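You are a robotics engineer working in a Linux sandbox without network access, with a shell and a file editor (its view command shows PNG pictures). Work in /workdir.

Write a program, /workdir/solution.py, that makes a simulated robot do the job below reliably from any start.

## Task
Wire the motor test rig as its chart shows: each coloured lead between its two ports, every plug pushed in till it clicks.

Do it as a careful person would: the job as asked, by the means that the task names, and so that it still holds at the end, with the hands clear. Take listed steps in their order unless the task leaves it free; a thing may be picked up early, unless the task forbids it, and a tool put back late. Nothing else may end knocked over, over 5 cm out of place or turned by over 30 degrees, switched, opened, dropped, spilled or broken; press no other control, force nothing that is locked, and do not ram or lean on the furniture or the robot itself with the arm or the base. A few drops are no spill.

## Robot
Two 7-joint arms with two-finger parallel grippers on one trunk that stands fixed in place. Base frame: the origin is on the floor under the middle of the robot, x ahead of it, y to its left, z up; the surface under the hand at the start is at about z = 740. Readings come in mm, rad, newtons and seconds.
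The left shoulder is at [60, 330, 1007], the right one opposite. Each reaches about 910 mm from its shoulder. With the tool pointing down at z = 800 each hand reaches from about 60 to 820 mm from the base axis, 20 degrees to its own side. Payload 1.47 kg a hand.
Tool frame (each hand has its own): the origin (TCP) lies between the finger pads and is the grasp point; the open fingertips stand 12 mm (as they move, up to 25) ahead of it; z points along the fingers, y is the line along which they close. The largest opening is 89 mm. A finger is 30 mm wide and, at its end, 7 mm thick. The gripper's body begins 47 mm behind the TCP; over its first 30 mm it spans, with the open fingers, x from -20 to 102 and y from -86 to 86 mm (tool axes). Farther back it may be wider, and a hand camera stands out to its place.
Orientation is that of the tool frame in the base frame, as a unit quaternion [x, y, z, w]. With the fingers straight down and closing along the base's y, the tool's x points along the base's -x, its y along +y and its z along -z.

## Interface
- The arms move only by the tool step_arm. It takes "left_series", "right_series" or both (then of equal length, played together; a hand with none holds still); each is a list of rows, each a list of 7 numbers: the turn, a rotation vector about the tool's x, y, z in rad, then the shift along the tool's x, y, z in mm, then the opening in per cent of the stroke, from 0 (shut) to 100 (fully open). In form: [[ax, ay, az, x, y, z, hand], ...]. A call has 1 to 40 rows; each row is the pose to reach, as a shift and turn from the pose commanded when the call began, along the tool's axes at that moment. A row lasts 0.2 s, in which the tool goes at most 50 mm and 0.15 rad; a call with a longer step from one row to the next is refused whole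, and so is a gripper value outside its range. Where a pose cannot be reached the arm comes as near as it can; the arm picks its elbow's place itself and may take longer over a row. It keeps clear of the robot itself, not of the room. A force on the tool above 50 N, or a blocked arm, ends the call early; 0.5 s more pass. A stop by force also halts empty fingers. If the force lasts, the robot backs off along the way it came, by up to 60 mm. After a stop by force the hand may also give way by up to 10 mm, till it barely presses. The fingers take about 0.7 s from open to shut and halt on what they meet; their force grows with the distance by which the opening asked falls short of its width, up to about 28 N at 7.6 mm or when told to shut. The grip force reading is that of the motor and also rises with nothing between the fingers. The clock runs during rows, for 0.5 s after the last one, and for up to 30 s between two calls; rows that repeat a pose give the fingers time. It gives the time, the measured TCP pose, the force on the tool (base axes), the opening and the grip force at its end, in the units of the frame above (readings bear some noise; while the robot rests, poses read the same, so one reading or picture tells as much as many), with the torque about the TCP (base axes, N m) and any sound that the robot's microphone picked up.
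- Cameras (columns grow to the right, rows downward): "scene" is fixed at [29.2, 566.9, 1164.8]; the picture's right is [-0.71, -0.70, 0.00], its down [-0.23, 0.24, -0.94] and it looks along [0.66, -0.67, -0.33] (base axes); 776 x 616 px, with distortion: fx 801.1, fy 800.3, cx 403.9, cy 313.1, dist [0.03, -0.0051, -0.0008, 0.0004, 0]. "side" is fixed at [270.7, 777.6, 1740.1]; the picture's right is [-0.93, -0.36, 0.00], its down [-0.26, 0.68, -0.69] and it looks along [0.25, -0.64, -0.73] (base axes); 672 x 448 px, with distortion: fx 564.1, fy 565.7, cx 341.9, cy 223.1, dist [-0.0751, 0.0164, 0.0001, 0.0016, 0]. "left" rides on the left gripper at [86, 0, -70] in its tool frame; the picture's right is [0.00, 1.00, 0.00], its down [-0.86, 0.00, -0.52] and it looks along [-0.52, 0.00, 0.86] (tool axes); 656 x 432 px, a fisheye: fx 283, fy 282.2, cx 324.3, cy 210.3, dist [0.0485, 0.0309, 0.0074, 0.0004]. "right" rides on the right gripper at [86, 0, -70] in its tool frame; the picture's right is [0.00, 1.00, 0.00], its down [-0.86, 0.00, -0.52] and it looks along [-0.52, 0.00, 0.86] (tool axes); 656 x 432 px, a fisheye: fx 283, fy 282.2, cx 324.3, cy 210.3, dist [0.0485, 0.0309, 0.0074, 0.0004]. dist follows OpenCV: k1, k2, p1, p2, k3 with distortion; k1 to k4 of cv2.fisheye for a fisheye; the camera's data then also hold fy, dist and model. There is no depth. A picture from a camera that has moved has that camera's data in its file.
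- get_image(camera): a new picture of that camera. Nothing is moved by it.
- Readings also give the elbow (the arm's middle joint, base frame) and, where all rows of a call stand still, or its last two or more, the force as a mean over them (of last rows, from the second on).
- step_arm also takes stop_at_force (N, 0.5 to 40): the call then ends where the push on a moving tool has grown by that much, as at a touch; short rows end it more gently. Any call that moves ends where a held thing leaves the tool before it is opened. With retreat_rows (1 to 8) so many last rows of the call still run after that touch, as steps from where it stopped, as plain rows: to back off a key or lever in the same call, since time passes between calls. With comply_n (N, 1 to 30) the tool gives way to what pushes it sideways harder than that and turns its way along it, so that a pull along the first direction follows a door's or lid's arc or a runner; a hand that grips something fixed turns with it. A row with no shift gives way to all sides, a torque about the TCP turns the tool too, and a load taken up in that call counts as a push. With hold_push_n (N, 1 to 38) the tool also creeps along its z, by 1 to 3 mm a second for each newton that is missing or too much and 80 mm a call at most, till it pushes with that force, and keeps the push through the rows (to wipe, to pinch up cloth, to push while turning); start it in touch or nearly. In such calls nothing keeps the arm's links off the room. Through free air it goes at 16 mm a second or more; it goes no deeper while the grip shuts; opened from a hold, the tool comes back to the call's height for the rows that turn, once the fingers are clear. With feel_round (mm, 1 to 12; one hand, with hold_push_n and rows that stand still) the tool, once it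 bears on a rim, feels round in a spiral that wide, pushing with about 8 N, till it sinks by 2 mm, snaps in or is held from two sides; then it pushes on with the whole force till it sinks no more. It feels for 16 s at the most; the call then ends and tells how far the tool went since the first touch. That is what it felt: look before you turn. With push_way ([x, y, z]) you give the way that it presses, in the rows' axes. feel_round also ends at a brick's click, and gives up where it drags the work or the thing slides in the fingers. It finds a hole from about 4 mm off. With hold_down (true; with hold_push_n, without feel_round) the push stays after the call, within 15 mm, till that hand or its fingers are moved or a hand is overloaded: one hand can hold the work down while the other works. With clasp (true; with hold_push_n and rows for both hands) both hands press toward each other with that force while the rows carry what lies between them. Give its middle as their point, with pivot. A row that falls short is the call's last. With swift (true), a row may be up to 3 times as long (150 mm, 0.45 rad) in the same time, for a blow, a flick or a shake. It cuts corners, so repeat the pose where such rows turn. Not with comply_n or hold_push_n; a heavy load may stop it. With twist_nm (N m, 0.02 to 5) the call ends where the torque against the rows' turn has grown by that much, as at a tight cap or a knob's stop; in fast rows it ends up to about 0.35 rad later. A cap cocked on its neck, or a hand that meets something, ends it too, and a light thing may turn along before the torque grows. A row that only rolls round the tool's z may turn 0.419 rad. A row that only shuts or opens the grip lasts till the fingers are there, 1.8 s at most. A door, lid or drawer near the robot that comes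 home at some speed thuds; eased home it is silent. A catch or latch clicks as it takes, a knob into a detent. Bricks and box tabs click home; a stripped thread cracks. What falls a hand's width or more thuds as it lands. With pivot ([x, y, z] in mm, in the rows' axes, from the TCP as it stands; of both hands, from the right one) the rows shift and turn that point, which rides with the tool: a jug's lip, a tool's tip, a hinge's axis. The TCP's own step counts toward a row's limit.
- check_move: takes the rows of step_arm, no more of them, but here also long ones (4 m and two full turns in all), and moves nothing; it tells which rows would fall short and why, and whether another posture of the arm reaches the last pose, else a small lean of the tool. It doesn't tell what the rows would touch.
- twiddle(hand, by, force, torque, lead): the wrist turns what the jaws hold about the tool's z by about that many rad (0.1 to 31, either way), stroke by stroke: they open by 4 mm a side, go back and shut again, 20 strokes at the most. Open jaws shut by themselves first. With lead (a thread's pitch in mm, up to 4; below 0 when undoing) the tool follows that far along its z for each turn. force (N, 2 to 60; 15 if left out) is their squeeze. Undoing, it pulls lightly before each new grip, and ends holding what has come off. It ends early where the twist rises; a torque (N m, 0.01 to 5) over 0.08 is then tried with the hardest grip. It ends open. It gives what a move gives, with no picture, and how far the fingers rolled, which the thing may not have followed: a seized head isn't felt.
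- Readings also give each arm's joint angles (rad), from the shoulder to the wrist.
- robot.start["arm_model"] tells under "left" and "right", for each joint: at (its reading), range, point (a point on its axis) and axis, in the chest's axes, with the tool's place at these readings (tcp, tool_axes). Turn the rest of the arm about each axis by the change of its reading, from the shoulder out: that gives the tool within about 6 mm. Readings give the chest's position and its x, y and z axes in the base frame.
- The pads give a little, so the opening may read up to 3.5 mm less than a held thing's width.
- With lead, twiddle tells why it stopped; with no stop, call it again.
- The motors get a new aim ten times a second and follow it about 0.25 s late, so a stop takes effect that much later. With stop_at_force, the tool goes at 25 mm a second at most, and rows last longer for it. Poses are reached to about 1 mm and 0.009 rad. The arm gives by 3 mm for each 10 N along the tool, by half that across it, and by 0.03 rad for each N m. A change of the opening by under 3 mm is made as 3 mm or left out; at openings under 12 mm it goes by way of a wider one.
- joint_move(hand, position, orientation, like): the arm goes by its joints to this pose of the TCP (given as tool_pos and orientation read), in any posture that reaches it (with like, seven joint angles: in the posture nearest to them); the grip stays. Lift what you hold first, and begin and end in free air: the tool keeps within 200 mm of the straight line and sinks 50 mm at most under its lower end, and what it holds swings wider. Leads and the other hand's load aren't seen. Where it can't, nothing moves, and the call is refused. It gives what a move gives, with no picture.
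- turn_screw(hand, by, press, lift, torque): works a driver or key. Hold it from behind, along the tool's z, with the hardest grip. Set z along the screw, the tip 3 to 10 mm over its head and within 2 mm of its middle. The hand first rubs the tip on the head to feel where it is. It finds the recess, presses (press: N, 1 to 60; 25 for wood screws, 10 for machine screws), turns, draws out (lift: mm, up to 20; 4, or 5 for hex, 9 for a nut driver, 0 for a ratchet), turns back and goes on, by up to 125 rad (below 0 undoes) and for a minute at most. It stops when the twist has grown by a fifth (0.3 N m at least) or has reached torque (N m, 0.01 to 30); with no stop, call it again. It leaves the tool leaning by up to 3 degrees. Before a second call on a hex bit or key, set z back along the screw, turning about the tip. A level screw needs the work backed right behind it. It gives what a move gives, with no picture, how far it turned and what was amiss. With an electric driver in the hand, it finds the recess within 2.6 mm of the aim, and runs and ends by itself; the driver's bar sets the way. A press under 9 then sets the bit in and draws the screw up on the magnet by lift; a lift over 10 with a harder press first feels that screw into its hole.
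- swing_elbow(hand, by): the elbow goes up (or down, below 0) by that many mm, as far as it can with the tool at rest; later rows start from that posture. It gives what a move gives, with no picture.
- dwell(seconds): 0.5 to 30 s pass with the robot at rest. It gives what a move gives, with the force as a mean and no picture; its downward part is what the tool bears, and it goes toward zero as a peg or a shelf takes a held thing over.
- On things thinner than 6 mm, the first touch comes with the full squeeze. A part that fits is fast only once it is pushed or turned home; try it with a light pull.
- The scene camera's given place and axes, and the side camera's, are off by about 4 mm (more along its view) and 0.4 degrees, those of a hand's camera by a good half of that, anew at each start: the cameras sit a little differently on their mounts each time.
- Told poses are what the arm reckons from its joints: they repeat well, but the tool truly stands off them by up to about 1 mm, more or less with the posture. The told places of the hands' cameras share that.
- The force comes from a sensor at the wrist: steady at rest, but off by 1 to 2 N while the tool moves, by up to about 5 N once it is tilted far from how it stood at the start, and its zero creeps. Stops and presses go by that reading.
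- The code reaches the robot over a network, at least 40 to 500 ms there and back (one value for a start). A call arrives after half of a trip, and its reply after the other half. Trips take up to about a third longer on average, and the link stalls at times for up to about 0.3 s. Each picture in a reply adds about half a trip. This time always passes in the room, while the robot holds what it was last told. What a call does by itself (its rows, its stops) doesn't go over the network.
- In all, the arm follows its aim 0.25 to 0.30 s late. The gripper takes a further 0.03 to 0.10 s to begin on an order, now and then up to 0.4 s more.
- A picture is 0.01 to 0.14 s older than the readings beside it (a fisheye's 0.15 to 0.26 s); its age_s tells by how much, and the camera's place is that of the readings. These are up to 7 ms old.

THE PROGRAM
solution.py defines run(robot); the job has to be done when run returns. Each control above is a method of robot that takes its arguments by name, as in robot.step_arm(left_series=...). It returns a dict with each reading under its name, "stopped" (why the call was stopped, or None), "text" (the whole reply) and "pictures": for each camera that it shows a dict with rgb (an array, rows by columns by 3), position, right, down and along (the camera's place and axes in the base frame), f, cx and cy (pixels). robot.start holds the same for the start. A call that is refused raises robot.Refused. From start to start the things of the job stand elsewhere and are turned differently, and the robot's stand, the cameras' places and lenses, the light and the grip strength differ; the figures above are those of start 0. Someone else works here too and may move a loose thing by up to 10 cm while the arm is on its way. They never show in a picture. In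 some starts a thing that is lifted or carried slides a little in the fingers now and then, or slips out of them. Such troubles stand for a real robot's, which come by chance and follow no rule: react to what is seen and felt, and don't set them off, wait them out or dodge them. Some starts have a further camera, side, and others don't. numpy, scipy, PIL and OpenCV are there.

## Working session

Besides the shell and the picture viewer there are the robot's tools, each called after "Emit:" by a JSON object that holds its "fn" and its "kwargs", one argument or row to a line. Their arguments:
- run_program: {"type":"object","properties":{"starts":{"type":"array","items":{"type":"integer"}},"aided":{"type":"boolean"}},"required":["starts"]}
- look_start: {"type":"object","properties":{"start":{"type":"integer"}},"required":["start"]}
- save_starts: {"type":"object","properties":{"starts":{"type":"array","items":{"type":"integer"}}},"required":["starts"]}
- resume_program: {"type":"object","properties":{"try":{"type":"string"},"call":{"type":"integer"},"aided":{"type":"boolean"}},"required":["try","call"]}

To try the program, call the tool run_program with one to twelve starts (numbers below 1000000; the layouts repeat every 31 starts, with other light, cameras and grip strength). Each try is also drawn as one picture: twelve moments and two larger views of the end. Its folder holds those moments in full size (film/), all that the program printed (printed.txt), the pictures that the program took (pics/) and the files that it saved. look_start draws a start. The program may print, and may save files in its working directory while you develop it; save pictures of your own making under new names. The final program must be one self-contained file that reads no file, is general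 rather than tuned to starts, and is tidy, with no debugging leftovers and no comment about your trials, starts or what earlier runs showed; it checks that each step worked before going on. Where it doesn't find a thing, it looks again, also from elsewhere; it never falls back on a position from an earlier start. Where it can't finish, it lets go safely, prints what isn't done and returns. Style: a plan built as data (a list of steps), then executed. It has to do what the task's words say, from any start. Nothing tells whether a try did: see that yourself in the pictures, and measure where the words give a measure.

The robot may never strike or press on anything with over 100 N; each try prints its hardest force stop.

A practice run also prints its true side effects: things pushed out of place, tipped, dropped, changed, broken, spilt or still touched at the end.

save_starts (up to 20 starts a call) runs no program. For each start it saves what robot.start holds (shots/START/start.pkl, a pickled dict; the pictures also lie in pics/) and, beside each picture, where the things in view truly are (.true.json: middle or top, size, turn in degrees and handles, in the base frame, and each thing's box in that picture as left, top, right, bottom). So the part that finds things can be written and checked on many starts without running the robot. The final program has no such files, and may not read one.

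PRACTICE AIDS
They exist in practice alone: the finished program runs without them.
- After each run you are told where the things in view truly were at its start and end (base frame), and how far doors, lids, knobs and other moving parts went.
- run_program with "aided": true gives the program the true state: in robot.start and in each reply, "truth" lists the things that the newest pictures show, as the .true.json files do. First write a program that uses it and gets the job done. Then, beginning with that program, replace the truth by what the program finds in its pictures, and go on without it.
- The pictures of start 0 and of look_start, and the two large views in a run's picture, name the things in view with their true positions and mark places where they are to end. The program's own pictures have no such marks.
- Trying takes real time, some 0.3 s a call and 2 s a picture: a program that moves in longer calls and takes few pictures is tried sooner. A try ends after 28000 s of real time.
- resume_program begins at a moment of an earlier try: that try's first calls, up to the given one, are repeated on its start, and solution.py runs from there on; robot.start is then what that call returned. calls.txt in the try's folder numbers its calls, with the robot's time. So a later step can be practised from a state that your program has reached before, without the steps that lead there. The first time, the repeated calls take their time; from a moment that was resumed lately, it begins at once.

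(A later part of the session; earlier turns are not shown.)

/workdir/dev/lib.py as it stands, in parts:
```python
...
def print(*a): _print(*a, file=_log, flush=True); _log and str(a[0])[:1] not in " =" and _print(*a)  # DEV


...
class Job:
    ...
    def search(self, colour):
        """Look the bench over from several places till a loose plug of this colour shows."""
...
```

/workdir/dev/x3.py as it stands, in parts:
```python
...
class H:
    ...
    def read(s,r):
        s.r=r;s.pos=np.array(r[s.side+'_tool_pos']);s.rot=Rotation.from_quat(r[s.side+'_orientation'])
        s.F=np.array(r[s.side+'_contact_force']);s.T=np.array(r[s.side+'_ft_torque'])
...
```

Emit:
{"fn": "run_program", "kwargs": {
  "starts": [62,107,141,182,215,247,260,304,326,363,383,404],
  "aided": true
}}

```text
start 62: the program ran to its end; ended at 609 s after 369 calls; force stops 0; side effects: none; picture: runs/029_start62/film.png
truly, at the start (base frame, mm): yellow lead middle [496.0, 105.0, 743.0]; yellow plug middle [606.0, 124.0, 746.0], turned -95.0 degrees; yellow plug middle [601.0, 68.0, 746.0], turned -95.0 degrees; red lead middle [489.0, 210.0, 743.0]; red plug middle [597.0, 229.0, 746.0], turned -95.0 degrees; red plug middle [592.0, 173.0, 746.0], turned -95.0 degrees; black lead middle [440.0, -67.0, 744.0]; black plug middle [547.0, -41.0, 746.0], turned -90.0 degrees; black plug middle [545.0, -97.0, 746.0], turned -91.0 degrees; blue lead middle [444.0, -202.0, 743.0]; blue plug middle [539.0, -143.0, 746.0], turned -73.0 degrees; blue plug middle [555.0, -196.0, 746.0], turned -73.0 degrees; white lead middle [537.0, -42.0, 743.0]; white plug middle [641.0, -7.0, 746.0], turned -86.0 degrees; white plug middle [645.0, -63.0, 746.0], turned -86.0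 degrees; saddle middle [512.0, 415.0, 769.0], turned -90.0 degrees
truly, at the end (base frame, mm): yellow lead middle [616.0, 118.0, 766.0]; yellow plug middle [693.0, 205.0, 778.0], turned -90.0 degrees; yellow plug middle [693.0, 138.0, 778.0], turned -90.0 degrees; red lead middle [594.0, 68.0, 763.0]; red plug middle [691.0, 95.0, 778.0], turned -90.0 degrees; red plug middle [691.0, -8.0, 778.0], turned -91.0 degrees; black lead middle [595.0, -38.0, 760.0]; black plug middle [690.0, 52.0, 778.0], turned -89.0 degrees; black plug middle [691.0, -111.0, 778.0], turned -90.0 degrees; blue lead middle [587.0, -187.0, 759.0]; blue plug middle [693.0, -155.0, 778.0], turned -90.0 degrees; blue plug middle [693.0, -212.0, 778.0], turned -90.0 degrees; white lead middle [598.0, -150.0, 765.0]; white plug middle [691.0, -52.0, 778.0], turned -90.0 degrees; white plug middle [691.0, -256.0, 778.0], turned -90.0 degrees; saddle middle [512.0, 415.0, 769.0], turned -90.0 degrees
All five leads are plugged in as the chart shows.

start 107: the program ran to its end; ended at 583 s after 381 calls; force stops 0; side effects: none; picture: runs/029_start107/film.png
truly, at the start (base frame, mm): yellow lead middle [528.0, 126.0, 744.0]; yellow plug middle [638.0, 116.0, 746.0], turned -109.0 degrees; yellow plug middle [621.0, 62.0, 746.0], turned -111.0 degrees; red lead middle [500.0, 192.0, 744.0]; red plug middle [613.0, 216.0, 746.0], turned -89.0 degrees; red plug middle [598.0, 163.0, 746.0], turned -88.0 degrees; black lead middle [515.0, -176.0, 745.0]; black plug middle [604.0, -114.0, 746.0], turned -68.0 degrees; black plug middle [625.0, -164.0, 747.0], turned -69.0 degrees; blue lead middle [520.0, -197.0, 744.0]; blue plug middle [624.0, -238.0, 746.0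], turned -125.0 degrees; blue plug middle [592.0, -283.0, 746.0], turned -126.0 degrees; white lead middle [501.0, 3.0, 743.0]; white plug middle [610.0, 16.0, 746.0], turned -98.0 degrees; white plug middle [602.0, -40.0, 746.0], turned -98.0 degrees; saddle middle [512.0, 415.0, 769.0], turned -90.0 degrees
truly, at the end (base frame, mm): yellow lead middle [587.0, 172.0, 760.0]; yellow plug middle [693.0, 205.0, 778.0], turned -90.0 degrees; yellow plug middle [693.0, 138.0, 778.0], turned -90.0 degrees; red lead middle [589.0, 35.0, 760.0]; red plug middle [691.0, 95.0, 778.0], turned -90.0 degrees; red plug middle [691.0, -8.0, 778.0], turned -90.0 degrees; black lead middle [595.0, -44.0, 760.0]; black plug middle [691.0, 52.0, 778.0], turned -89.0 degrees; black plug middle [690.0, -111.0, 778.0], turned -90.0 degrees; blue lead middle [596.0, -152.0, 759.0]; blue plug middle [693.0, -155.0, 778.0], turned -90.0 degrees; blue plug middle [693.0, -212.0, 778.0], turned -90.0 degrees; white lead middle [599.0, -151.0, 762.0]; white plug middle [691.0, -52.0, 778.0], turned -90.0 degrees; white plug middle [691.0, -256.0, 778.0], turned -90.0 degrees; saddle middle [512.0, 415.0, 769.0], turned -90.0 degrees
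Trying again: the fingers met something beside the white plug at (661, 22) y61 m0.71
All five leads are plugged in as the chart shows.

start 141: the program ran to its end; ended at 624 s after 369 calls; force stops 0; side effects: none; picture: runs/029_start141/film.png
truly, at the start (base frame, mm): yellow lead middle [530.0, 130.0, 743.0]; yellow plug middle [638.0, 100.0, 746.0], turned -120.0 degrees; yellow plug middle [610.0, 51.0, 746.0], turned -120.0 degrees; red lead middle [552.0, 224.0, 743.0]; red plug middle [659.0, 249.0, 746.0], turned -92.0 degrees; red plug middle [657.0, 193.0, 746.0], turned -92.0 degrees; black lead middle [451.0, -38.0, 743.0]; black plug middle [560.0, -32.0, 746.0], turned -102.0 degrees; black plug middle [549.0, -87.0, 746.0], turned -102.0 degrees; blue lead middle [532.0, -293.0, 743.0]; blue plug middle [610.0, -212.0, 746.0], turned -59.0 degrees; blue plug middle [639.0, -260.0, 746.0], turned -59.0 degrees; white lead middle [550.0, -47.0, 744.0]; white plug middle [651.0, -17.0, 746.0], turned -81.0 degrees; white plug middle [660.0, -72.0, 746.0], turned -81.0 degrees; saddle middle [512.0, 415.0, 769.0], turned -90.0 degrees
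truly, at the end (base frame, mm): yellow lead middle [587.0, 171.0, 760.0]; yellow plug middle [693.0, 205.0, 778.0], turned -90.0 degrees; yellow plug middle [693.0, 138.0, 778.0], turned -90.0 degrees; red lead middle [588.0, 44.0, 760.0]; red plug middle [691.0, 95.0, 778.0], turned -90.0 degrees; red plug middle [691.0, -8.0, 778.0], turned -90.0 degrees; black lead middle [592.0, -29.0, 764.0]; black plug middle [691.0, 52.0, 778.0], turned -90.0 degrees; black plug middle [691.0, -111.0, 779.0], turned -90.0 degrees; blue lead middle [587.0, -181.0, 760.0]; blue plug middle [693.0, -155.0, 778.0], turned -90.0 degrees; blue plug middle [693.0, -212.0, 778.0], turned -90.0 degrees; white lead middle [598.0, -151.0, 764.0]; white plug middle [691.0, -52.0, 778.0], turned -90.0 degrees; white plug middle [690.0, -256.0, 778.0], turned -90.0 degrees; saddle middle [512.0, 415.0, 769.0], turned -90.0 degrees
Trying again: the yellow plug was lost on its way
All five leads are plugged in as the chart shows.

start 182: the program ran to its end; ended at 473 s after 350 calls; force stops 0; side effects: none; picture: runs/029_start182/film.png
truly, at the start (base frame, mm): yellow lead middle [530.0, -6.0, 743.0]; yellow plug middle [621.0, 59.0, 746.0], turned -69.0 degrees; yellow plug middle [641.0, 6.0, 746.0], turned -69.0 degrees; red lead middle [550.0, 136.0, 743.0]; red plug middle [650.0, 182.0, 746.0], turned -81.0 degrees; red plug middle [659.0, 126.0, 746.0], turned -81.0 degrees; black lead middle [488.0, -122.0, 746.0]; black plug middle [595.0, -146.0, 747.0], turned -113.0 degrees; black plug middle [569.0, -195.0, 746.0], turned -117.0 degrees; blue lead middle [539.0, -326.0, 743.0]; blue plug middle [641.0, -281.0, 746.0], turned -81.0 degrees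; blue plug middle [650.0, -337.0, 746.0], turned -81.0 degrees; white lead middle [519.0, -106.0, 743.0]; white plug middle [609.0, -40.0, 746.0], turned -69.0 degrees; white plug middle [627.0, -93.0, 746.0], turned -69.0 degrees; saddle middle [512.0, 365.0, 769.0], turned -90.0 degrees
truly, at the end (base frame, mm): yellow lead middle [608.0, 73.0, 764.0]; yellow plug middle [693.0, 155.0, 778.0], turned -89.0 degrees; yellow plug middle [693.0, 88.0, 778.0], turned -90.0 degrees; red lead middle [596.0, 23.0, 762.0]; red plug middle [691.0, 45.0, 778.0], turned -90.0 degrees; red plug middle [691.0, -57.0, 778.0], turned -91.0 degrees; black lead middle [593.0, -79.0, 760.0]; black plug middle [691.0, 2.0, 778.0], turned -90.0 degrees; black plug middle [691.0, -161.0, 778.0], turned -90.0 degrees; blue lead middle [587.0, -231.0, 760.0]; blue plug middle [693.0, -205.0, 778.0], turned -90.0 degrees; blue plug middle [693.0, -262.0, 778.0], turned -90.0 degrees; white lead middle [598.0, -204.0, 764.0]; white plug middle [691.0, -102.0, 778.0], turned -90.0 degrees; white plug middle [691.0, -305.0, 778.0], turned -91.0 degrees; saddle middle [512.0, 365.0, 769.0], turned -90.0 degrees
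All five leads are plugged in as the chart shows.

start 215: the program ran to its end; ended at 506 s after 364 calls; force stops 0; side effects: none; picture: runs/029_start215/film.png
truly, at the start (base frame, mm): yellow lead middle [528.0, 65.0, 743.0]; yellow plug middle [627.0, 117.0, 746.0], turned -77.0 degrees; yellow plug middle [640.0, 63.0, 746.0], turned -76.0 degrees; red lead middle [518.0, 210.0, 743.0]; red plug middle [614.0, 263.0, 746.0], turned -76.0 degrees; red plug middle [627.0, 208.0, 746.0], turned -76.0 degrees; black lead middle [438.0, -154.0, 743.0]; black plug middle [534.0, -101.0, 746.0], turned -76.0 degrees; black plug middle [548.0, -155.0, 746.0], turned -76.0 degrees; blue lead middle [505.0, -273.0, 743.0]; blue plug middle [601.0, -215.0, 746.0], turned -74.0 degrees; blue plug middle [616.0, -269.0, 746.0], turned -74.0 degrees; white lead middle [459.0, 43.0, 744.0]; white plug middle [564.0, 74.0, 746.0], turned -87.0 degrees; white plug middle [566.0, 18.0, 746.0], turned -89.0 degrees; saddle middle [512.0, 415.0, 769.0], turned -90.0 degrees
truly, at the end (base frame, mm): yellow lead middle [593.0, 158.0, 761.0]; yellow plug middle [693.0, 205.0, 778.0], turned -90.0 degrees; yellow plug middle [693.0, 138.0, 778.0], turned -90.0 degrees; red lead middle [588.0, 43.0, 760.0]; red plug middle [691.0, 95.0, 778.0], turned -90.0 degrees; red plug middle [691.0, -8.0, 778.0], turned -90.0 degrees; black lead middle [593.0, -29.0, 759.0]; black plug middle [691.0, 52.0, 778.0], turned -90.0 degrees; black plug middle [691.0, -111.0, 778.0], turned -90.0 degrees; blue lead middle [587.0, -181.0, 760.0]; blue plug middle [693.0, -155.0, 778.0], turned -90.0 degrees; blue plug middle [693.0, -212.0, 778.0], turned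 -90.0 degrees; white lead middle [598.0, -159.0, 765.0]; white plug middle [691.0, -52.0, 777.0], turned -90.0 degrees; white plug middle [691.0, -256.0, 778.0], turned -90.0 degrees; saddle middle [512.0, 415.0, 769.0], turned -90.0 degrees
All five leads are plugged in as the chart shows.

start 247: the program ran to its end; ended at 642 s after 417 calls; force stops 0; side effects: none; picture: runs/029_start247/film.png
truly, at the start (base frame, mm): yellow lead middle [532.0, 11.0, 744.0]; yellow plug middle [644.0, 50.0, 746.0], turned -86.0 degrees; yellow plug middle [636.0, -9.0, 746.0], turned -81.0 degrees; red lead middle [516.0, 156.0, 743.0]; red plug middle [625.0, 169.0, 746.0], turned -98.0 degrees; red plug middle [617.0, 113.0, 746.0], turned -98.0 degrees; black lead middle [467.0, -122.0, 743.0]; black plug middle [576.0, -137.0, 746.0], turned -113.0 degrees; black plug middle [554.0, -189.0, 746.0], turned -113.0 degrees; blue lead middle [445.0, -298.0, 743.0]; blue plug middle [548.0, -255.0, 746.0], turned -82.0 degrees; blue plug middle [555.0, -310.0, 746.0], turned -82.0 degrees; white lead middle [529.0, -56.0, 744.0]; white plug middle [634.0, -37.0, 746.0], turned -96.0 degrees; white plug middle [634.0, -94.0, 746.0], turned -96.0 degrees; saddle middle [512.0, 365.0, 769.0], turned -90.0 degrees
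truly, at the end (base frame, mm): yellow lead middle [616.0, 65.0, 761.0]; yellow plug middle [693.0, 155.0, 778.0], turned -89.0 degrees; yellow plug middle [693.0, 88.0, 778.0], turned -90.0 degrees; red lead middle [588.0, -8.0, 761.0]; red plug middle [691.0, 45.0, 778.0], turned -90.0 degrees; red plug middle [691.0, -58.0, 778.0], turned -90.0 degrees; black lead middle [596.0, -89.0, 759.0]; black plug middle [691.0, 2.0, 778.0], turned -90.0 degrees; black plug middle [691.0, -161.0, 778.0], turned -90.0 degrees; blue lead middle [587.0, -231.0, 759.0]; blue plug middle [693.0, -205.0, 778.0], turned -90.0 degrees; blue plug middle [693.0, -262.0, 778.0], turned -90.0 degrees; white lead middle [599.0, -200.0, 763.0]; white plug middle [689.0, -102.0, 779.0], turned -89.0 degrees; white plug middle [691.0, -306.0, 778.0], turned -91.0 degrees; saddle middle [512.0, 365.0, 769.0], turned -90.0 degrees
All five leads are plugged in as the chart shows.

start 260: the program ran to its end; ended at 544 s after 389 calls; force stops 0; side effects: none; picture: runs/029_start260/film.png
truly, at the start (base frame, mm): yellow lead middle [497.0, 72.0, 743.0]; yellow plug middle [606.0, 98.0, 746.0], turned -91.0 degrees; yellow plug middle [605.0, 42.0, 746.0], turned -91.0 degrees; red lead middle [564.0, 307.0, 743.0]; red plug middle [668.0, 271.0, 746.0], turned -124.0 degrees; red plug middle [636.0, 225.0, 746.0], turned -124.0 degrees; black lead middle [525.0, -90.0, 744.0]; black plug middle [616.0, -144.0, 746.0], turned -135.0 degrees; black plug middle [581.0, -190.0, 746.0], turned -138.0 degrees; blue lead middle [564.0, -319.0, 743.0]; blue plug middle [664.0, -268.0, 746.0], turned -78.0 degrees; blue plug middle [675.0, -323.0, 746.0],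 turned -78.0 degrees; white lead middle [531.0, -52.0, 744.0]; white plug middle [639.0, -34.0, 746.0], turned -94.0 degrees; white plug middle [633.0, -90.0, 746.0], turned -100.0 degrees; saddle middle [512.0, 415.0, 769.0], turned -90.0 degrees
truly, at the end (base frame, mm): yellow lead middle [587.0, 171.0, 760.0]; yellow plug middle [693.0, 205.0, 778.0], turned -90.0 degrees; yellow plug middle [693.0, 138.0, 778.0], turned -90.0 degrees; red lead middle [588.0, 43.0, 760.0]; red plug middle [691.0, 95.0, 778.0], turned -90.0 degrees; red plug middle [691.0, -8.0, 778.0], turned -90.0 degrees; black lead middle [593.0, -29.0, 760.0]; black plug middle [691.0, 52.0, 778.0], turned -90.0 degrees; black plug middle [691.0, -111.0, 778.0], turned -90.0 degrees; blue lead middle [587.0, -181.0, 759.0]; blue plug middle [693.0, -155.0, 778.0], turned -90.0 degrees; blue plug middle [693.0, -212.0, 778.0], turned -90.0 degrees; white lead middle [599.0, -153.0, 764.0]; white plug middle [691.0, -51.0, 778.0], turned -91.0 degrees; white plug middle [691.0, -256.0, 778.0], turned -90.0 degrees; saddle middle [512.0, 415.0, 769.0], turned -90.0 degrees
Trying again: the red plug did not come along
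All five leads are plugged in as the chart shows.

start 304: the program ran to its end; ended at 528 s after 374 calls; force stops 0; side effects: none; picture: runs/029_start304/film.png
truly, at the start (base frame, mm): yellow lead middle [523.0, 99.0, 743.0]; yellow plug middle [630.0, 132.0, 746.0], turned -88.0 degrees; yellow plug middle [632.0, 76.0, 746.0], turned -88.0 degrees; red lead middle [562.0, 256.0, 743.0]; red plug middle [669.0, 281.0, 746.0], turned -92.0 degrees; red plug middle [667.0, 225.0, 746.0], turned -92.0 degrees; black lead middle [456.0, -173.0, 743.0]; black plug middle [548.0, -114.0, 746.0], turned -72.0 degrees; black plug middle [565.0, -167.0, 746.0], turned -72.0 degrees; blue lead middle [569.0, -348.0, 743.0]; blue plug middle [649.0, -270.0, 746.0], turned -61.0 degrees; blue plug middle [676.0, -319.0, 746.0], turned -61.0 degrees; white lead middle [535.0, -64.0, 743.0]; white plug middle [615.0, 11.0, 746.0], turned -61.0 degrees; white plug middle [642.0, -38.0, 746.0], turned -61.0 degrees
truly, at the end (base frame, mm): yellow lead middle [587.0, 167.0, 760.0]; yellow plug middle [693.0, 205.0, 778.0], turned -90.0 degrees; yellow plug middle [693.0, 138.0, 778.0], turned -90.0 degrees; red lead middle [588.0, 42.0, 760.0]; red plug middle [691.0, 95.0, 778.0], turned -90.0 degrees; red plug middle [691.0, -8.0, 778.0], turned -90.0 degrees; black lead middle [593.0, -36.0, 759.0]; black plug middle [691.0, 52.0, 778.0], turned -89.0 degrees; black plug middle [691.0, -111.0, 778.0], turned -90.0 degrees; blue lead middle [587.0, -181.0, 759.0]; blue plug middle [693.0, -155.0, 778.0], turned -90.0 degrees; blue plug middle [693.0, -212.0, 778.0], turned -90.0 degrees; white lead middle [599.0, -149.0, 764.0];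 white plug middle [691.0, -52.0, 778.0], turned -90.0 degrees; white plug middle [691.0, -256.0, 778.0], turned -91.0 degrees; saddle middle [512.0, 415.0, 769.0], turned -90.0 degrees
All five leads are plugged in as the chart shows.

start 326: the program ran to its end; ended at 668 s after 424 calls; force stops 0; side effects: none; picture: runs/029_start326/film.png
truly, at the start (base frame, mm): yellow lead middle [516.0, -20.0, 743.0]; yellow plug middle [619.0, 25.0, 746.0], turned -81.0 degrees; yellow plug middle [627.0, -30.0, 746.0], turned -81.0 degrees; red lead middle [497.0, 126.0, 743.0]; red plug middle [605.0, 143.0, 746.0], turned -96.0 degrees; red plug middle [600.0, 88.0, 746.0], turned -96.0 degrees; black lead middle [529.0, -233.0, 743.0]; black plug middle [638.0, -225.0, 746.0], turned -101.0 degrees; black plug middle [628.0, -280.0, 746.0], turned -101.0 degrees; blue lead middle [508.0, -372.0, 743.0]; blue plug middle [618.0, -353.0, 746.0], turned -95.0 degrees; blue plug middle [613.0, -409.0, 746.0], turned -95.0 degrees; white lead middle [482.0, -94.0, 743.0]; white plug middle [590.0, -74.0, 746.0], turned -94.0 degrees; white plug middle [585.0, -130.0, 746.0], turned -94.0 degrees; saddle middle [512.0, 315.0, 769.0], turned -90.0 degrees
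truly, at the end (base frame, mm): yellow lead middle [592.0, 64.0, 762.0]; yellow plug middle [693.0, 105.0, 778.0], turned -90.0 degrees; yellow plug middle [693.0, 38.0, 778.0], turned -90.0 degrees; red lead middle [588.0, -56.0, 760.0]; red plug middle [691.0, -5.0, 778.0], turned -90.0 degrees; red plug middle [691.0, -108.0, 778.0], turned -90.0 degrees; black lead middle [603.0, -160.0, 765.0]; black plug middle [690.0, -49.0, 778.0], turned -87.0 degrees; black plug middle [691.0, -211.0, 778.0], turned -90.0 degrees; blue lead middle [587.0, -285.0, 760.0]; blue plug middle [693.0, -255.0, 778.0], turned -90.0 degrees; blue plug middle [693.0, -312.0, 778.0], turned -90.0 degrees; white lead middle [609.0, -225.0, 767.0]; white plug middle [691.0, -151.0, 778.0], turned -92.0 degrees; white plug middle [690.0, -355.0, 778.0], turned -93.0 degrees; tailstock middle [499.0, 400.0, 772.0], turned -90.0 degrees
Trying again: the red plug did not come along
Trying again: the red plug was lost on its way
Trying again: the black plug did not come along
All five leads are plugged in as the chart shows.

start 363: the program ran to its end; ended at 518 s after 355 calls; force stops 0; side effects: none; picture: runs/029_start363/film.png
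truly, at the start (base frame, mm): yellow lead middle [550.0, 31.0, 743.0]; yellow plug middle [653.0, 75.0, 746.0], turned -82.0 degrees; yellow plug middle [661.0, 19.0, 746.0], turned -82.0 degrees; red lead middle [515.0, 173.0, 743.0]; red plug middle [618.0, 136.0, 746.0], turned -125.0 degrees; red plug middle [586.0, 90.0, 746.0], turned -125.0 degrees; black lead middle [455.0, -147.0, 745.0]; black plug middle [561.0, -136.0, 746.0], turned -101.0 degrees; black plug middle [558.0, -191.0, 746.0], turned -99.0 degrees; blue lead middle [435.0, -351.0, 743.0]; blue plug middle [521.0, -281.0, 746.0], turned -66.0 degrees; blue plug middle [544.0, -332.0, 746.0], turned -66.0 degrees; white lead middle [503.0, -76.0, 744.0]; white plug middle [599.0, -19.0, 746.0], turned -72.0 degrees; white plug middle [610.0, -71.0, 746.0], turned -75.0 degrees
truly, at the end (base frame, mm): yellow lead middle [587.0, 121.0, 760.0]; yellow plug middle [693.0, 155.0, 778.0], turned -90.0 degrees; yellow plug middle [693.0, 88.0, 778.0], turned -90.0 degrees; red lead middle [590.0, -9.0, 762.0]; red plug middle [691.0, 45.0, 778.0], turned -90.0 degrees; red plug middle [691.0, -58.0, 778.0], turned -90.0 degrees; black lead middle [601.0, -108.0, 767.0]; black plug middle [690.0, 1.0, 778.0], turned -87.0 degrees; black plug middle [691.0, -161.0, 778.0], turned -90.0 degrees; blue lead middle [587.0, -231.0, 759.0]; blue plug middle [693.0, -205.0, 778.0], turned -90.0 degrees; blue plug middle [693.0, -262.0, 778.0], turned -90.0 degrees; white lead middle [618.0, -200.0, 772.0]; white plug middle [691.0, -102.0, 779.0], turned 91.0 degrees; white plug middle [691.0, -306.0, 778.0], turned 90.0 degrees; saddle middle [512.0, 365.0, 769.0], turned -90.0 degrees
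All five leads are plugged in as the chart shows.

start 383: the program ran to its end; ended at 433 s after 337 calls; force stops 0; side effects: none; picture: runs/029_start383/film.png
truly, at the start (base frame, mm): yellow lead middle [498.0, 12.0, 744.0]; yellow plug middle [610.0, 12.0, 746.0], turned -100.0 degrees; yellow plug middle [596.0, -44.0, 746.0], turned -107.0 degrees; red lead middle [549.0, 68.0, 743.0]; red plug middle [635.0, 139.0, 746.0], turned -64.0 degrees; red plug middle [655.0, 86.0, 746.0], turned -65.0 degrees; black lead middle [476.0, -214.0, 743.0]; black plug middle [585.0, -231.0, 746.0], turned -113.0 degrees; black plug middle [562.0, -282.0, 746.0], turned -113.0 degrees; blue lead middle [488.0, -377.0, 743.0]; blue plug middle [595.0, -347.0, 746.0], turned -89.0 degrees; blue plug middle [596.0, -403.0, 746.0], turned -89.0 degrees; white lead middle [533.0, -76.0, 743.0]; white plug middle [641.0, -94.0, 746.0], turned -114.0 degrees; white plug middle [619.0, -145.0, 746.0], turned -114.0 degrees; saddle middle [512.0, 315.0, 769.0], turned -90.0 degrees
truly, at the end (base frame, mm): yellow lead middle [608.0, 24.0, 764.0]; yellow plug middle [693.0, 105.0, 778.0], turned -90.0 degrees; yellow plug middle [693.0, 38.0, 778.0], turned -90.0 degrees; red lead middle [596.0, -27.0, 763.0]; red plug middle [691.0, -5.0, 778.0], turned -90.0 degrees; red plug middle [691.0, -108.0, 778.0], turned -90.0 degrees; black lead middle [593.0, -131.0, 759.0]; black plug middle [691.0, -48.0, 778.0], turned -90.0 degrees; black plug middle [691.0, -211.0, 778.0], turned -90.0 degrees; blue lead middle [587.0, -280.0, 759.0]; blue plug middle [693.0, -255.0, 778.0], turned -90.0 degrees; blue plug middle [693.0, -312.0, 778.0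], turned -90.0 degrees; white lead middle [598.0, -251.0, 765.0]; white plug middle [691.0, -152.0, 778.0], turned -90.0 degrees; white plug middle [691.0, -356.0, 778.0], turned -91.0 degrees; tailstock middle [499.0, 400.0, 772.0], turned -90.0 degrees
All five leads are plugged in as the chart shows.

start 404: the program ran to its end; ended at 604 s after 363 calls; force stops 0; side effects: none; picture: runs/029_start404/film.png
truly, at the start (base frame, mm): yellow lead middle [508.0, 25.0, 743.0]; yellow plug middle [585.0, 94.0, 746.0], turned -50.0 degrees; yellow plug middle [621.0, 50.0, 746.0], turned -50.0 degrees; red lead middle [552.0, 233.0, 743.0]; red plug middle [652.0, 277.0, 746.0], turned -81.0 degrees; red plug middle [661.0, 222.0, 746.0], turned -81.0 degrees; black lead middle [512.0, -188.0, 743.0]; black plug middle [606.0, -133.0, 746.0], turned -75.0 degrees; black plug middle [621.0, -187.0, 746.0], turned -75.0 degrees; blue lead middle [549.0, -296.0, 743.0]; blue plug middle [652.0, -254.0, 746.0], turned -83.0 degrees; blue plug middle [660.0, -309.0, 746.0], turned -83.0 degrees; white lead middle [481.0, -44.0, 743.0]; white plug middle [579.0, 3.0, 746.0], turned -79.0 degrees; white plug middle [590.0, -52.0, 746.0], turned -79.0 degrees
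truly, at the end (base frame, mm): yellow lead middle [591.0, 193.0, 760.0]; yellow plug middle [693.0, 205.0, 778.0], turned -90.0 degrees; yellow plug middle [693.0, 138.0, 778.0], turned -90.0 degrees; red lead middle [588.0, 43.0, 760.0]; red plug middle [691.0, 95.0, 778.0], turned -90.0 degrees; red plug middle [691.0, -8.0, 778.0], turned -90.0 degrees; black lead middle [593.0, -29.0, 760.0]; black plug middle [691.0, 52.0, 778.0], turned -89.0 degrees; black plug middle [691.0, -111.0, 778.0], turned -90.0 degrees; blue lead middle [587.0, -180.0, 760.0]; blue plug middle [693.0, -155.0, 778.0], turned -90.0 degrees; blue plug middle [693.0, -212.0, 778.0], turned -90.0 degrees; white lead middle [599.0, -151.0, 765.0]; white plug middle [691.0, -52.0, 778.0], turned -90.0 degrees; white plug middle [691.0, -256.0, 778.0], turned -90.0 degrees; saddle middle [512.0, 415.0, 769.0], turned -90.0 degrees
All five leads are plugged in as the chart shows.
```

```bash
cd /workdir; grep -nE "^(  enter|  hold|  tug|Trying|== |  port|  next)" runs/029_start247/log.txt | cut -c1-150
```

```text
3:== find_rig []
4:== survey ['left']
12:== survey ['right']
20:== study []
47:== wire ['yellow']
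51:  next yellow plug at (643, 50) y4 m0.72 r30 l5 port 0 
60:  hold -0.5 1.0
72:  enter None touch 4.8 sank 10.0 off [-0.3  0.1]
78:  port 0 yellow plug at (692, 156) y0 m0.72 gap -0.6 side -0.4
82:  next yellow plug at (641, -13) y-2 m0.70 r14 l9 port 1 
83:  tug at 48 open 21 move [-110.  -20.] gap 25 pass 40 cost 55 to yellow plug at (532, -13) y5 m0.00
98:  next yellow plug at (570, -33) y-19 m0.68 r10 l10 port 1 
101:  next yellow plug at (571, -32) y-19 m0.71 r10 l11 port 1 
102:  tug at 128 open 20 move [-20. 150.] gap 39 pass 40 cost 122 to yellow plug at (518, 56) y-71 m0.00
117:  next yellow plug at (535, 60) y-36 m0.71 r15 l12 port 1 
126:  hold -0.5 1.0
135:  enter None touch 3.0 sank 6.1 off [-0.2  0. ]
144:  port 1 yellow plug at (693, 90) y1 m0.70 gap -1.3 side -1.4
146:== wire ['black']
150:  next black plug at (578, -138) y-23 m0.79 r30 r5 port 3 
159:  hold -0.5 -3.0
167:  enter None touch 2.1 sank 3.2 off [ 0.1 -0.1]
176:  port 3 black plug at (695, 2) y-0 m0.67 gap -3.3 side -0.2
180:  next black plug at (559, -189) y-61 m0.78 r30 r9 port 6 
189:  hold 0.5 -2.0
200:  enter None touch 0.4 sank 9.7 off [-0.2 -0.2]
206:  port 6 black plug at (694, -161) y-0 m0.66 gap -2.7 side 0.0
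208:== wire ['blue']
211:  next blue plug at (547, -255) y8 m0.69 r30 r13 port 7 
220:  hold -0.5 0.0
229:  enter None touch 3.2 sank 6.1 off [-0.  -0.2]
238:  port 7 blue plug at (693, -205) y1 m0.72 gap -0.8 side -0.5
242:  next blue plug at (561, -319) y-48 m0.68 r30 r17 port 8 
251:  hold 0.0 0.0
260:  enter None touch 1.2 sank 8.5 off [-0.5 -0.2]
269:  port 8 blue plug at (692, -261) y0 m0.71 gap -0.8 side -0.7
271:== wire ['white']
274:  next white plug at (541, -36) y-63 m0.63 r10 r21 port 9 
277:  next white plug at (541, -36) y-61 m0.78 r27 r22 port 9 
286:  hold 0.5 0.0
296:  enter None touch 3.1 sank 6.5 off [-0.  -0.2]
302:  port 9 white plug at (691, -305) y1 m0.75 gap 0.5 side -1.1
306:  next white plug at (635, -44) y-64 m0.75 r14 r26 port 5 
307:  tug at 56 open 21 move [ 30. -40.] gap 31 pass 40 cost -23 to white plug at (647, -61) y-39 m0.00
322:  next white plug at (631, -41) y-46 m0.79 r10 r27 port 5 
323:  tug at 56 open 21 move [ 40. -40.] gap 32 pass 33 cost 77 to white plug at (643, -50) y-5 m0.00
337:  next white plug at (600, -10) y44 m0.64 r10 r28 port 5 
340:  next white plug at (602, -12) y50 m0.73 r10 r29 port 5 
341:  tug at 48 open 17 move [ 50. -70.] gap 9 pass 23 cost 332 to white plug at (602, -79) y108 m0.00
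355:  next white plug at (643, -117) y80 m0.75 r30 r30 port 5 
358:  next white plug at (642, -114) y72 m0.59 r30 r31 port 5 
367:  hold -5.0 30.0
375:  enter None touch 0.7 sank 3.8 off [-0.1 -0.7]
386:  port 5 white plug at (691, -101) y0 m0.74 gap 0.7 side -0.8
388:== wire ['red']
391:  next red plug at (619, 113) y-8 m0.48 r10 r35 port 4 
392:  tug at 8 open 20 move [-40.  10.] gap 26 pass 40 cost -72 to red plug at (579, 123) y-8 m0.00
407:  next red plug at (579, 123) y-2 m0.74 r30 l16 port 4 
416:  hold -0.5 0.0
424:  enter None touch 0.6 sank 3.3 off [-0.   0.5]
434:  port 4 red plug at (692, -57) y0 m0.73 gap -0.5 side -0.8
442:  next red plug at (630, 160) y49 m0.74 r24 l20 port 2 
451:  hold -0.5 -1.0
463:  enter None touch 0.2 sank 10.9 off [-0.2 -0.2]
469:  port 2 red plug at (692, 45) y1 m0.75 gap -0.8 side 0.5
471:== inspect []
473:  port 0 yellow plug at (692, 155) y1 m0.68 gap -0.6 side -0.1
474:  port 1 yellow plug at (692, 89) y1 m0.72 gap -0.4 side -0.5
476:  port 2 red plug at (692, 44) y0 m0.70 gap -0.5 side 0.9
477:  port 4 red plug at (692, -59) y0 m0.76 gap -0.3 side 1.0
480:  port 3 black plug at (695, 2) y1 m0.58 gap -3.3 side 0.2
481:  port 5 white plug at (691, -102) y1 m0.79 gap 0.6 side 0.0
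483:  port 8 blue plug at (692, -261) y1 m0.71 gap -0.6 side -0.8
484:  port 6 black plug at (696, -161) y-0 m0.57 gap -3.9 side -0.3
485:  port 7 blue plug at (692, -205) y-0 m0.71 gap -0.6 side -0.5
487:  port 9 white plug at (692, -306) y0 m0.72 gap -0.3 side -0.5
488:== withdraw []
```

View /workdir/runs/029_start247/film.png

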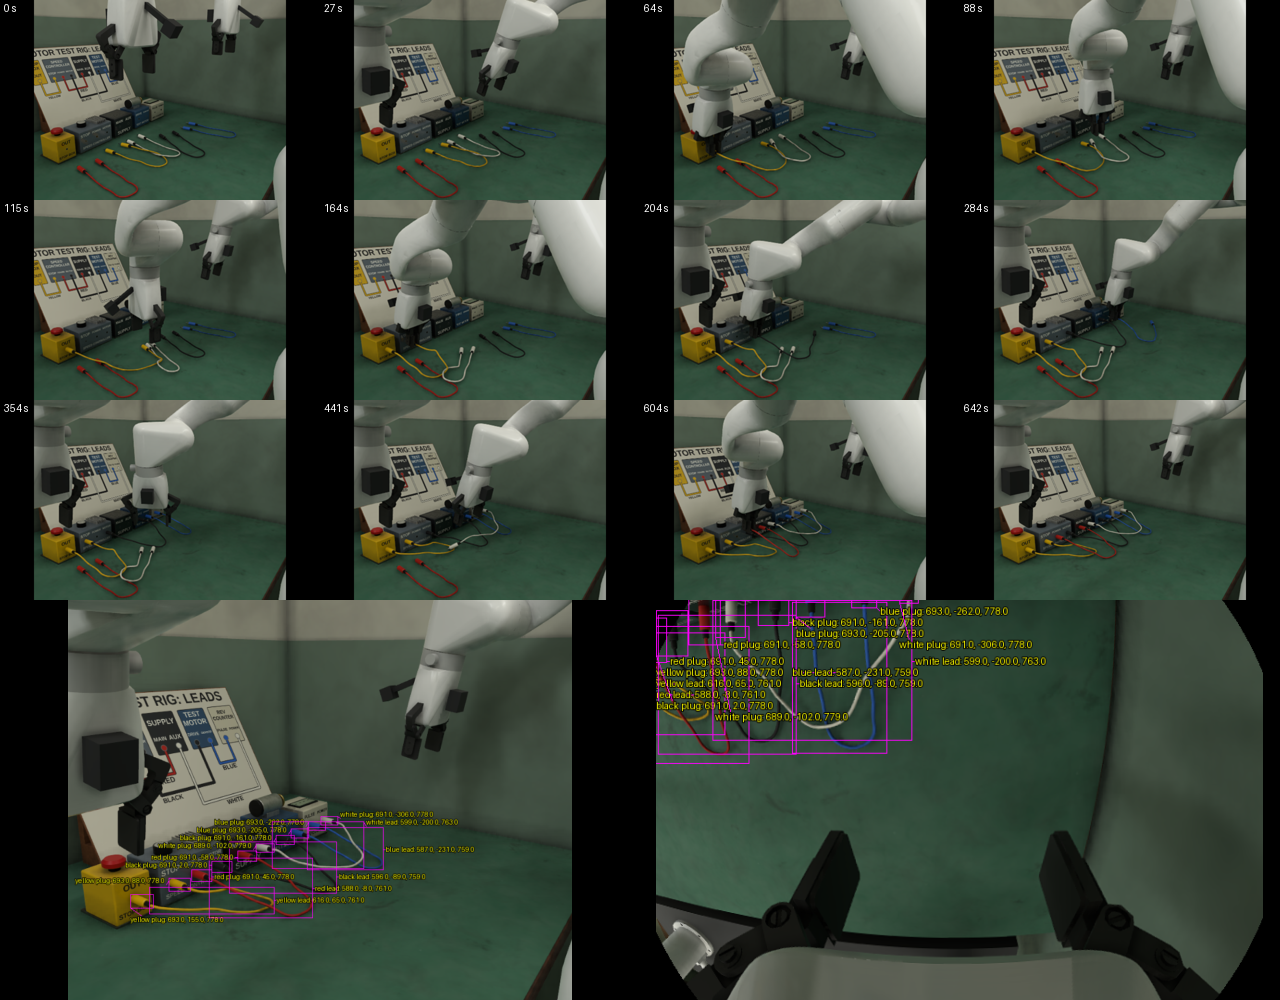

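```bash
cd /workdir; sed -n 358,388p runs/029_start247/log.txt | cut -c1-220; cat dev/tr.py; cat dev/v.py
```

```text
  next white plug at (642, -114) y72 m0.59 r30 r31 port 5 
    t472 r [ 638.7 -125.9  849.8] y72 w88.7 F[-0.3 -0.4 -0.1] q[ 0.  -1.1] gap142  
    t474 r [ 638.2 -126.   830.1] y72 w12.8 F[ 0.1 -0.2 -0.5] q[ 0.  -1.1] gap144  
    t475 r [ 638.4 -125.5  782.5] y72 w12.8 F[ 0.1 -0.4 -0.2] q[ 0.  -1.1] gap148  
    t476 r [ 638.5 -125.6  782.7] y72 w23.6 F[ 0.  -0.4 -0.2] q[ 0.  -1.1] gap148  
    t479 r [ 638.4 -125.6  767.4] y72 w23.6 F[-0.6 -0.6  1.9] q[ 0.  -1.1] gap149  
    t480 r [ 638.5 -125.7  767.4] y72 w12.1 F[-0.1 -0.4  2.3] q[ 0.  -1.1] gap149  
    t483 r [ 635.6 -133.4  838.1] y72 w12.1 F[ 0.2 -0.5 -0.5] q[ 0.  -1.1] gap139  
    t486 r [ 645.4 -102.3  838. ] y-0 w12.1 F[ 0.3 -0.3 -0.3] q[-0.3  0.3] gap203  
  hold -5.0 30.0
    t489 r [ 660.1 -101.6  788. ] y0 w12.1 F[ 0.1 -0.1 -0.5] q[-0.6  0.6] gap272  
    t492 r [ 669.2 -102.1  787.4] y0 w12.1 F[-0.5 -1.2  1.3] q[-0.6  0.6] gap270  the force on the tool changed by as much as was asked; the commanded pose now lies on the 
    t493 r [ 670.3 -102.4  787.3] y0 w12.1 F[-2.8  0.6 -2.6] q[-0.6  0.5] gap268  
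    t494 r [ 671.1 -102.3  787.5] y0 w12.1 F[-5.9  0.  -1.5] q[-0.6  0.5] gap268  
    t495 r [ 672.  -102.2  787.4] y0 w12.1 F[-9.1  0.2 -0.6] q[-0.6  0.6] gap269  
    t496 r [ 672.6 -102.2  787.3] y-0 w12.1 F[-12.3  -0.5  -0.5] q[-0.6  0.5] gap269  
    t497 r [ 673.  -102.2  787.1] y0 w12.1 F[-17.4  -1.3  -0.1] q[-0.6  0.5] gap268  
  enter None touch 0.7 sank 3.8 off [-0.1 -0.7]
    t498 r [ 673.3 -102.5  787.5] y0 w12.1 F[-20.7  -1.1   0.4] q[-0.6  0.5] gap267  
    t500 r [ 673.7 -102.4  787.3] y0 w12.1 F[-24.2  -0.7   0. ] q[-0.6  0.5] gap268  
    t501 r [ 674.1 -102.2  787.1] y-0 w12.1 F[-28.6  -1.4   0.5] q[-0.6  0.5] gap268  
    t502 r [ 674.2 -102.2  787.1] y0 w12.1 F[-31.9  -0.6  -0.8] q[-0.6  0.5] gap269  
    t503 r [ 677.3 -102.4  787.1] y-0 w12.1 F[-30.4  -0.5  -2.8] q[-0.5  0.5] gap267  {'heard': 'snap'}
    t505 r [ 677.3 -102.4  787.2] y-0 w12.1 F[-3.1 -0.2 -1.9] q[-0.5  0.5] gap266  
    t506 r [ 677.2 -102.1  787.6] y-0 w20.0 F[-1.9  0.8 -1.1] q[-0.5  0.5] gap266  
    t508 r [ 675.1 -102.7  849.9] y-0 w20.0 F[-0.2 -0.5 -0.9] q[-0.6  0.5] gap248  
    t509 r [ 645.6 -103.5  859.2] y-0 w88.7 F[ 0.4 -0.1 -0.8] q[-0.7  0.5] gap248  
    t510 r [617.1 -98.2 850.3] y-0 w88.7 F[ 0.3 -0.3 -0.8] q[-0.   0.6] gap161  
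  port 5 white plug at (691, -101) y0 m0.74 gap 0.7 side -0.8
  see ['white plug at (730, -391) y-176 m0.42 r7'] unseen 0
== wire ['red']
# tr.py RUN : the true places of standing plugs in each shot
from sh import *
import sys
L,R=views(sys.argv[1])
for S,n in ((L,'l'),(R,'r')):
    last={}
    for k,(p,w,T) in enumerate(S.shots):
        if isinstance(T,dict): T=T['things']
        out=[]
        for t in T or []:
            if t['name'].endswith(' plug') and t['centre'][2]>770 and t['centre'][0]>675:
                key=(t['name'][:2],round(t['centre'][1]/12))
                val=tuple(t['centre'])
                if key not in last or np.abs(np.subtract(val,last[key])).max()>0.15:
                    out.append('%s %s y%.1f t%.1f'%(t['name'][:3],t['centre'],t['yaw'],t['tilt'])); last[key]=val
        if out: print(n+str(k),w,out)
# v.py RUN side k1 k2 ... : crops of shots with the truth of a colour
from sh import *
run=sys.argv[1]; L,R=views(run); ims=[]
col=sys.argv[2]
for a in sys.argv[3:]:
    S=L if a[0]=='l' else R
    k=int(a[1:]); pic_,w,T=S.shots[k]
    im=pic_['rgb'][20:380,108:548].copy()
    cv2.putText(im,a,(5,20),0,0.6,(255,255,0),1); ims.append(im)
    if isinstance(T,dict): T=T['things']
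    print(a,w,[(t['centre'],t['yaw']+90,t['tilt']) for t in T or [] if t['name']==col+' plug'])
save('/workdir/view/s.png',mont(ims,3))
```

```bash
cd /workdir/dev; python tr.py 029_start247 2>&1 | cut -c1-250 | tail -30; python v.py 029_start247 white r31 r32 r33 r34 r35
```

```text
l8 88.7 ['yel [693.0, 155.0, 778.0] y-90.0 t90.0']
l15 88.7 ['yel [693.0, 88.0, 778.0] y-90.0 t89.0']
l16 88.7 ['bla [691.0, 2.0, 778.0] y-90.0 t90.0', 'bla [691.0, -161.0, 778.0] y-90.0 t90.0', 'blu [693.0, -205.0, 778.0] y-90.0 t90.0', 'blu [693.0, -262.0, 778.0] y-90.0 t90.0', 'whi [689.0, -102.0, 779.0] y-89.0 t86.0', 'whi [691.0, -306.0, 778.0] 
l19 88.7 ['red [691.0, -58.0, 778.0] y-90.0 t89.0']
l23 88.7 ['red [691.0, 45.0, 778.0] y-90.0 t90.0']
r5 88.7 ['yel [693.0, 155.0, 778.0] y-90.0 t90.0', 'yel [693.0, 88.0, 778.0] y-90.0 t89.0']
r8 88.7 ['bla [691.0, 2.0, 778.0] y-90.0 t90.0']
r12 88.7 ['bla [691.0, -161.0, 778.0] y-90.0 t90.0']
r16 88.7 ['blu [693.0, -205.0, 778.0] y-90.0 t90.0']
r20 88.7 ['blu [693.0, -262.0, 778.0] y-90.0 t90.0']
r25 88.7 ['whi [691.0, -306.0, 778.0] y-91.0 t90.0']
r27 88.7 ['yel [693.0, 154.0, 778.0] y-89.0 t90.0']
r30 88.7 ['yel [693.0, 155.0, 778.0] y-89.0 t90.0']
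r34 88.7 ['whi [689.0, -102.0, 779.0] y-89.0 t86.0']
r36 88.7 ['red [691.0, -58.0, 778.0] y-90.0 t89.0']
r37 88.7 ['red [691.0, 45.0, 778.0] y-90.0 t90.0']
r31 88.7 [([640.0, -118.0, 755.0], 81.0, 55), ([691.0, -306.0, 778.0], -1.0, 90)]
r32 12.1 [([641.0, -119.0, 755.0], 79.0, 55), ([691.0, -306.0, 778.0], -1.0, 90)]
r33 12.1 [([652.0, -102.0, 826.0], 7.0, 55), ([691.0, -306.0, 778.0], 0.0, 90)]
r34 88.7 [([689.0, -102.0, 779.0], 1.0, 86), ([691.0, -306.0, 778.0], -1.0, 90)]
r35 88.7 [([689.0, -102.0, 779.0], 1.0, 86), ([691.0, -306.0, 778.0], -1.0, 90)]
```

View /workdir/view/s.png

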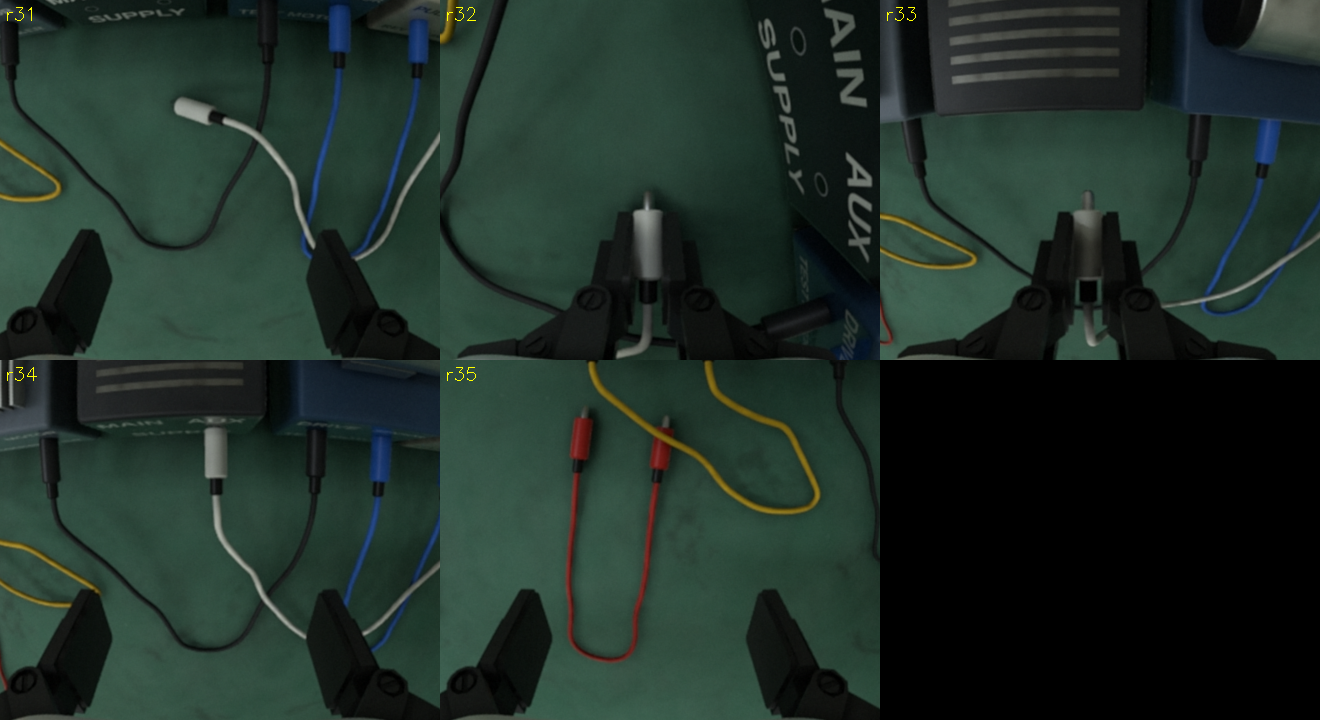

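```bash
cd /workdir/dev; cat > f1.py <<'EOF'
import re,glob,sys,numpy as np
rows=[]
for d in sorted(sum((glob.glob('/workdir/runs/%s*'%p) for p in sys.argv[1:]),[])):
    L=open(d+'/log.txt').read().splitlines()
    rig=[float(re.search(r'\] \[\s*([\d.]+)',l).group(1)) for l in L if l.startswith('  holes')]
    out=[]
    for i,l in enumerate(L):
        if l.startswith('  hold'):
            a,dr=map(float,l.split()[1:3]); dr=dr*(dr>3.5); lean=np.radians(10+dr)
            xs=[];snap=None;F=0
            for m in L[i+1:]:
                if m.startswith('    t'):
                    w=float(re.search(r' w([\d.]+)',m).group(1))
                    if w>15: break
                    p=[float(v) for v in re.search(r'\[(.*?)\]',m).group(1).split()]
                    f=[float(v) for v in re.search(r'F\[(.*?)\]',m).group(1).split()]
                    xs.append(p[0]); F=max(F,-f[0]); side=m.split()[1]
                    if 'snap' in m: snap=-f[0]
            front=max(xs)+25.4*np.sin(lean)+15*np.cos(lean)
            out.append('%.1f%s(%.0f)'%(front-705,'' if snap is not None else '!',F))
    print(d[-12:],rig,' '.join(out))
EOF
python f1.py 029 023 025 028
```

```text
/023_start19 [708.5, 705.9] 
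s/023_start2 [706.2, 704.1] 
/023_start21 [708.8, 708.5] 
s/023_start9 [706.5, 703.9] 
/025_start21 [708.5, 708.4] 
/025_start24 [707.8, 705.1] 
/028_start21 [705.9, 707.4] -10.8!(12) -3.6(18) -5.6(20) -11.0!(13) -4.4(20) -11.6!(13) -6.2(22) -3.6(25) -10.8!(12) -6.1(18)
/028_start28 [705.7, 704.8] -5.9(18) -5.8(22) -6.0(22) -12.6!(12) -6.3(18) -6.9(19) -4.7(23) -5.2(18) -11.0!(12) -6.8(22)
029_start107 [705.3, 707.2] -6.0(19) -6.1(21) -2.8(22) -4.8(20) -6.3(19) -6.0(21) -4.8(19) -5.3(22) -5.9(21) -6.5(22)
029_start141 [705.8, 705.7] -5.6(20) -5.2(19) -3.7(22) -5.0(22) -5.1(21) -5.4(21) -5.7(20) -6.5(20) -5.8(22) -5.8(19)
029_start182 [707.0, 707.2] -4.6(19) -3.6(23) -4.6(19) -4.8(20) -5.5(21) -4.0(23) -5.6(20) -4.8(22) -4.7(18) -4.9(22)
029_start215 [705.7, 704.4] -4.6(21) -7.1(21) -5.5(18) -6.0(20) -6.0(22) -5.2(21) -5.2(18) -5.3(22) -5.0(22) -6.0(21)
029_start247 [705.6, 705.8] -4.9(21) -5.0(19) -4.8(20) -6.0(19) -5.5(20) -6.0(21) -6.6(20) 0.1(32) -5.0(22) -3.9(21)
029_start260 [705.4, 707.4] -5.4(20) -5.4(19) -5.2(18) -4.7(20) -5.5(19) -4.9(20) -4.2(18) -6.3(20) -6.4(22) -3.6(25)
029_start304 [705.8, 705.8] -5.6(22) -5.3(19) -5.4(18) -5.3(20) -4.9(19) -3.9(23) -5.5(20) -5.7(21) -6.2(18) -4.7(21)
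029_start326 [706.1, 706.7] -5.4(23) -5.9(19) -5.5(22) -4.2(22) -5.3(21) -4.7(20) -5.0(20) -4.3(22) -5.1(20) -6.3(18)
029_start363 [705.6, 704.6] -5.5(20) -4.0(22) -6.3(20) -6.7(21) -4.3(22) -5.6(24) -4.7(19) -6.6(20) -6.8(21) -7.9(19)
029_start383 [705.4, 706.4] -4.2(24) -6.3(18) -5.2(21) -6.3(20) -5.5(21) -5.7(21) -5.0(19) -4.9(21) -5.7(24) -6.4(20)
029_start404 [705.8, 708.3] -5.1(19) -5.9(23) -4.3(21) -5.4(19) -5.1(19) -5.3(21) -4.8(20) -5.3(23) -4.6(21) -6.6(22)
/029_start62 [705.3, 707.7] -6.0(19) -5.3(22) -5.5(18) -4.2(21) -5.0(22) -5.7(24) -5.8(20) -5.7(22) -4.7(20) -6.0(20)
```

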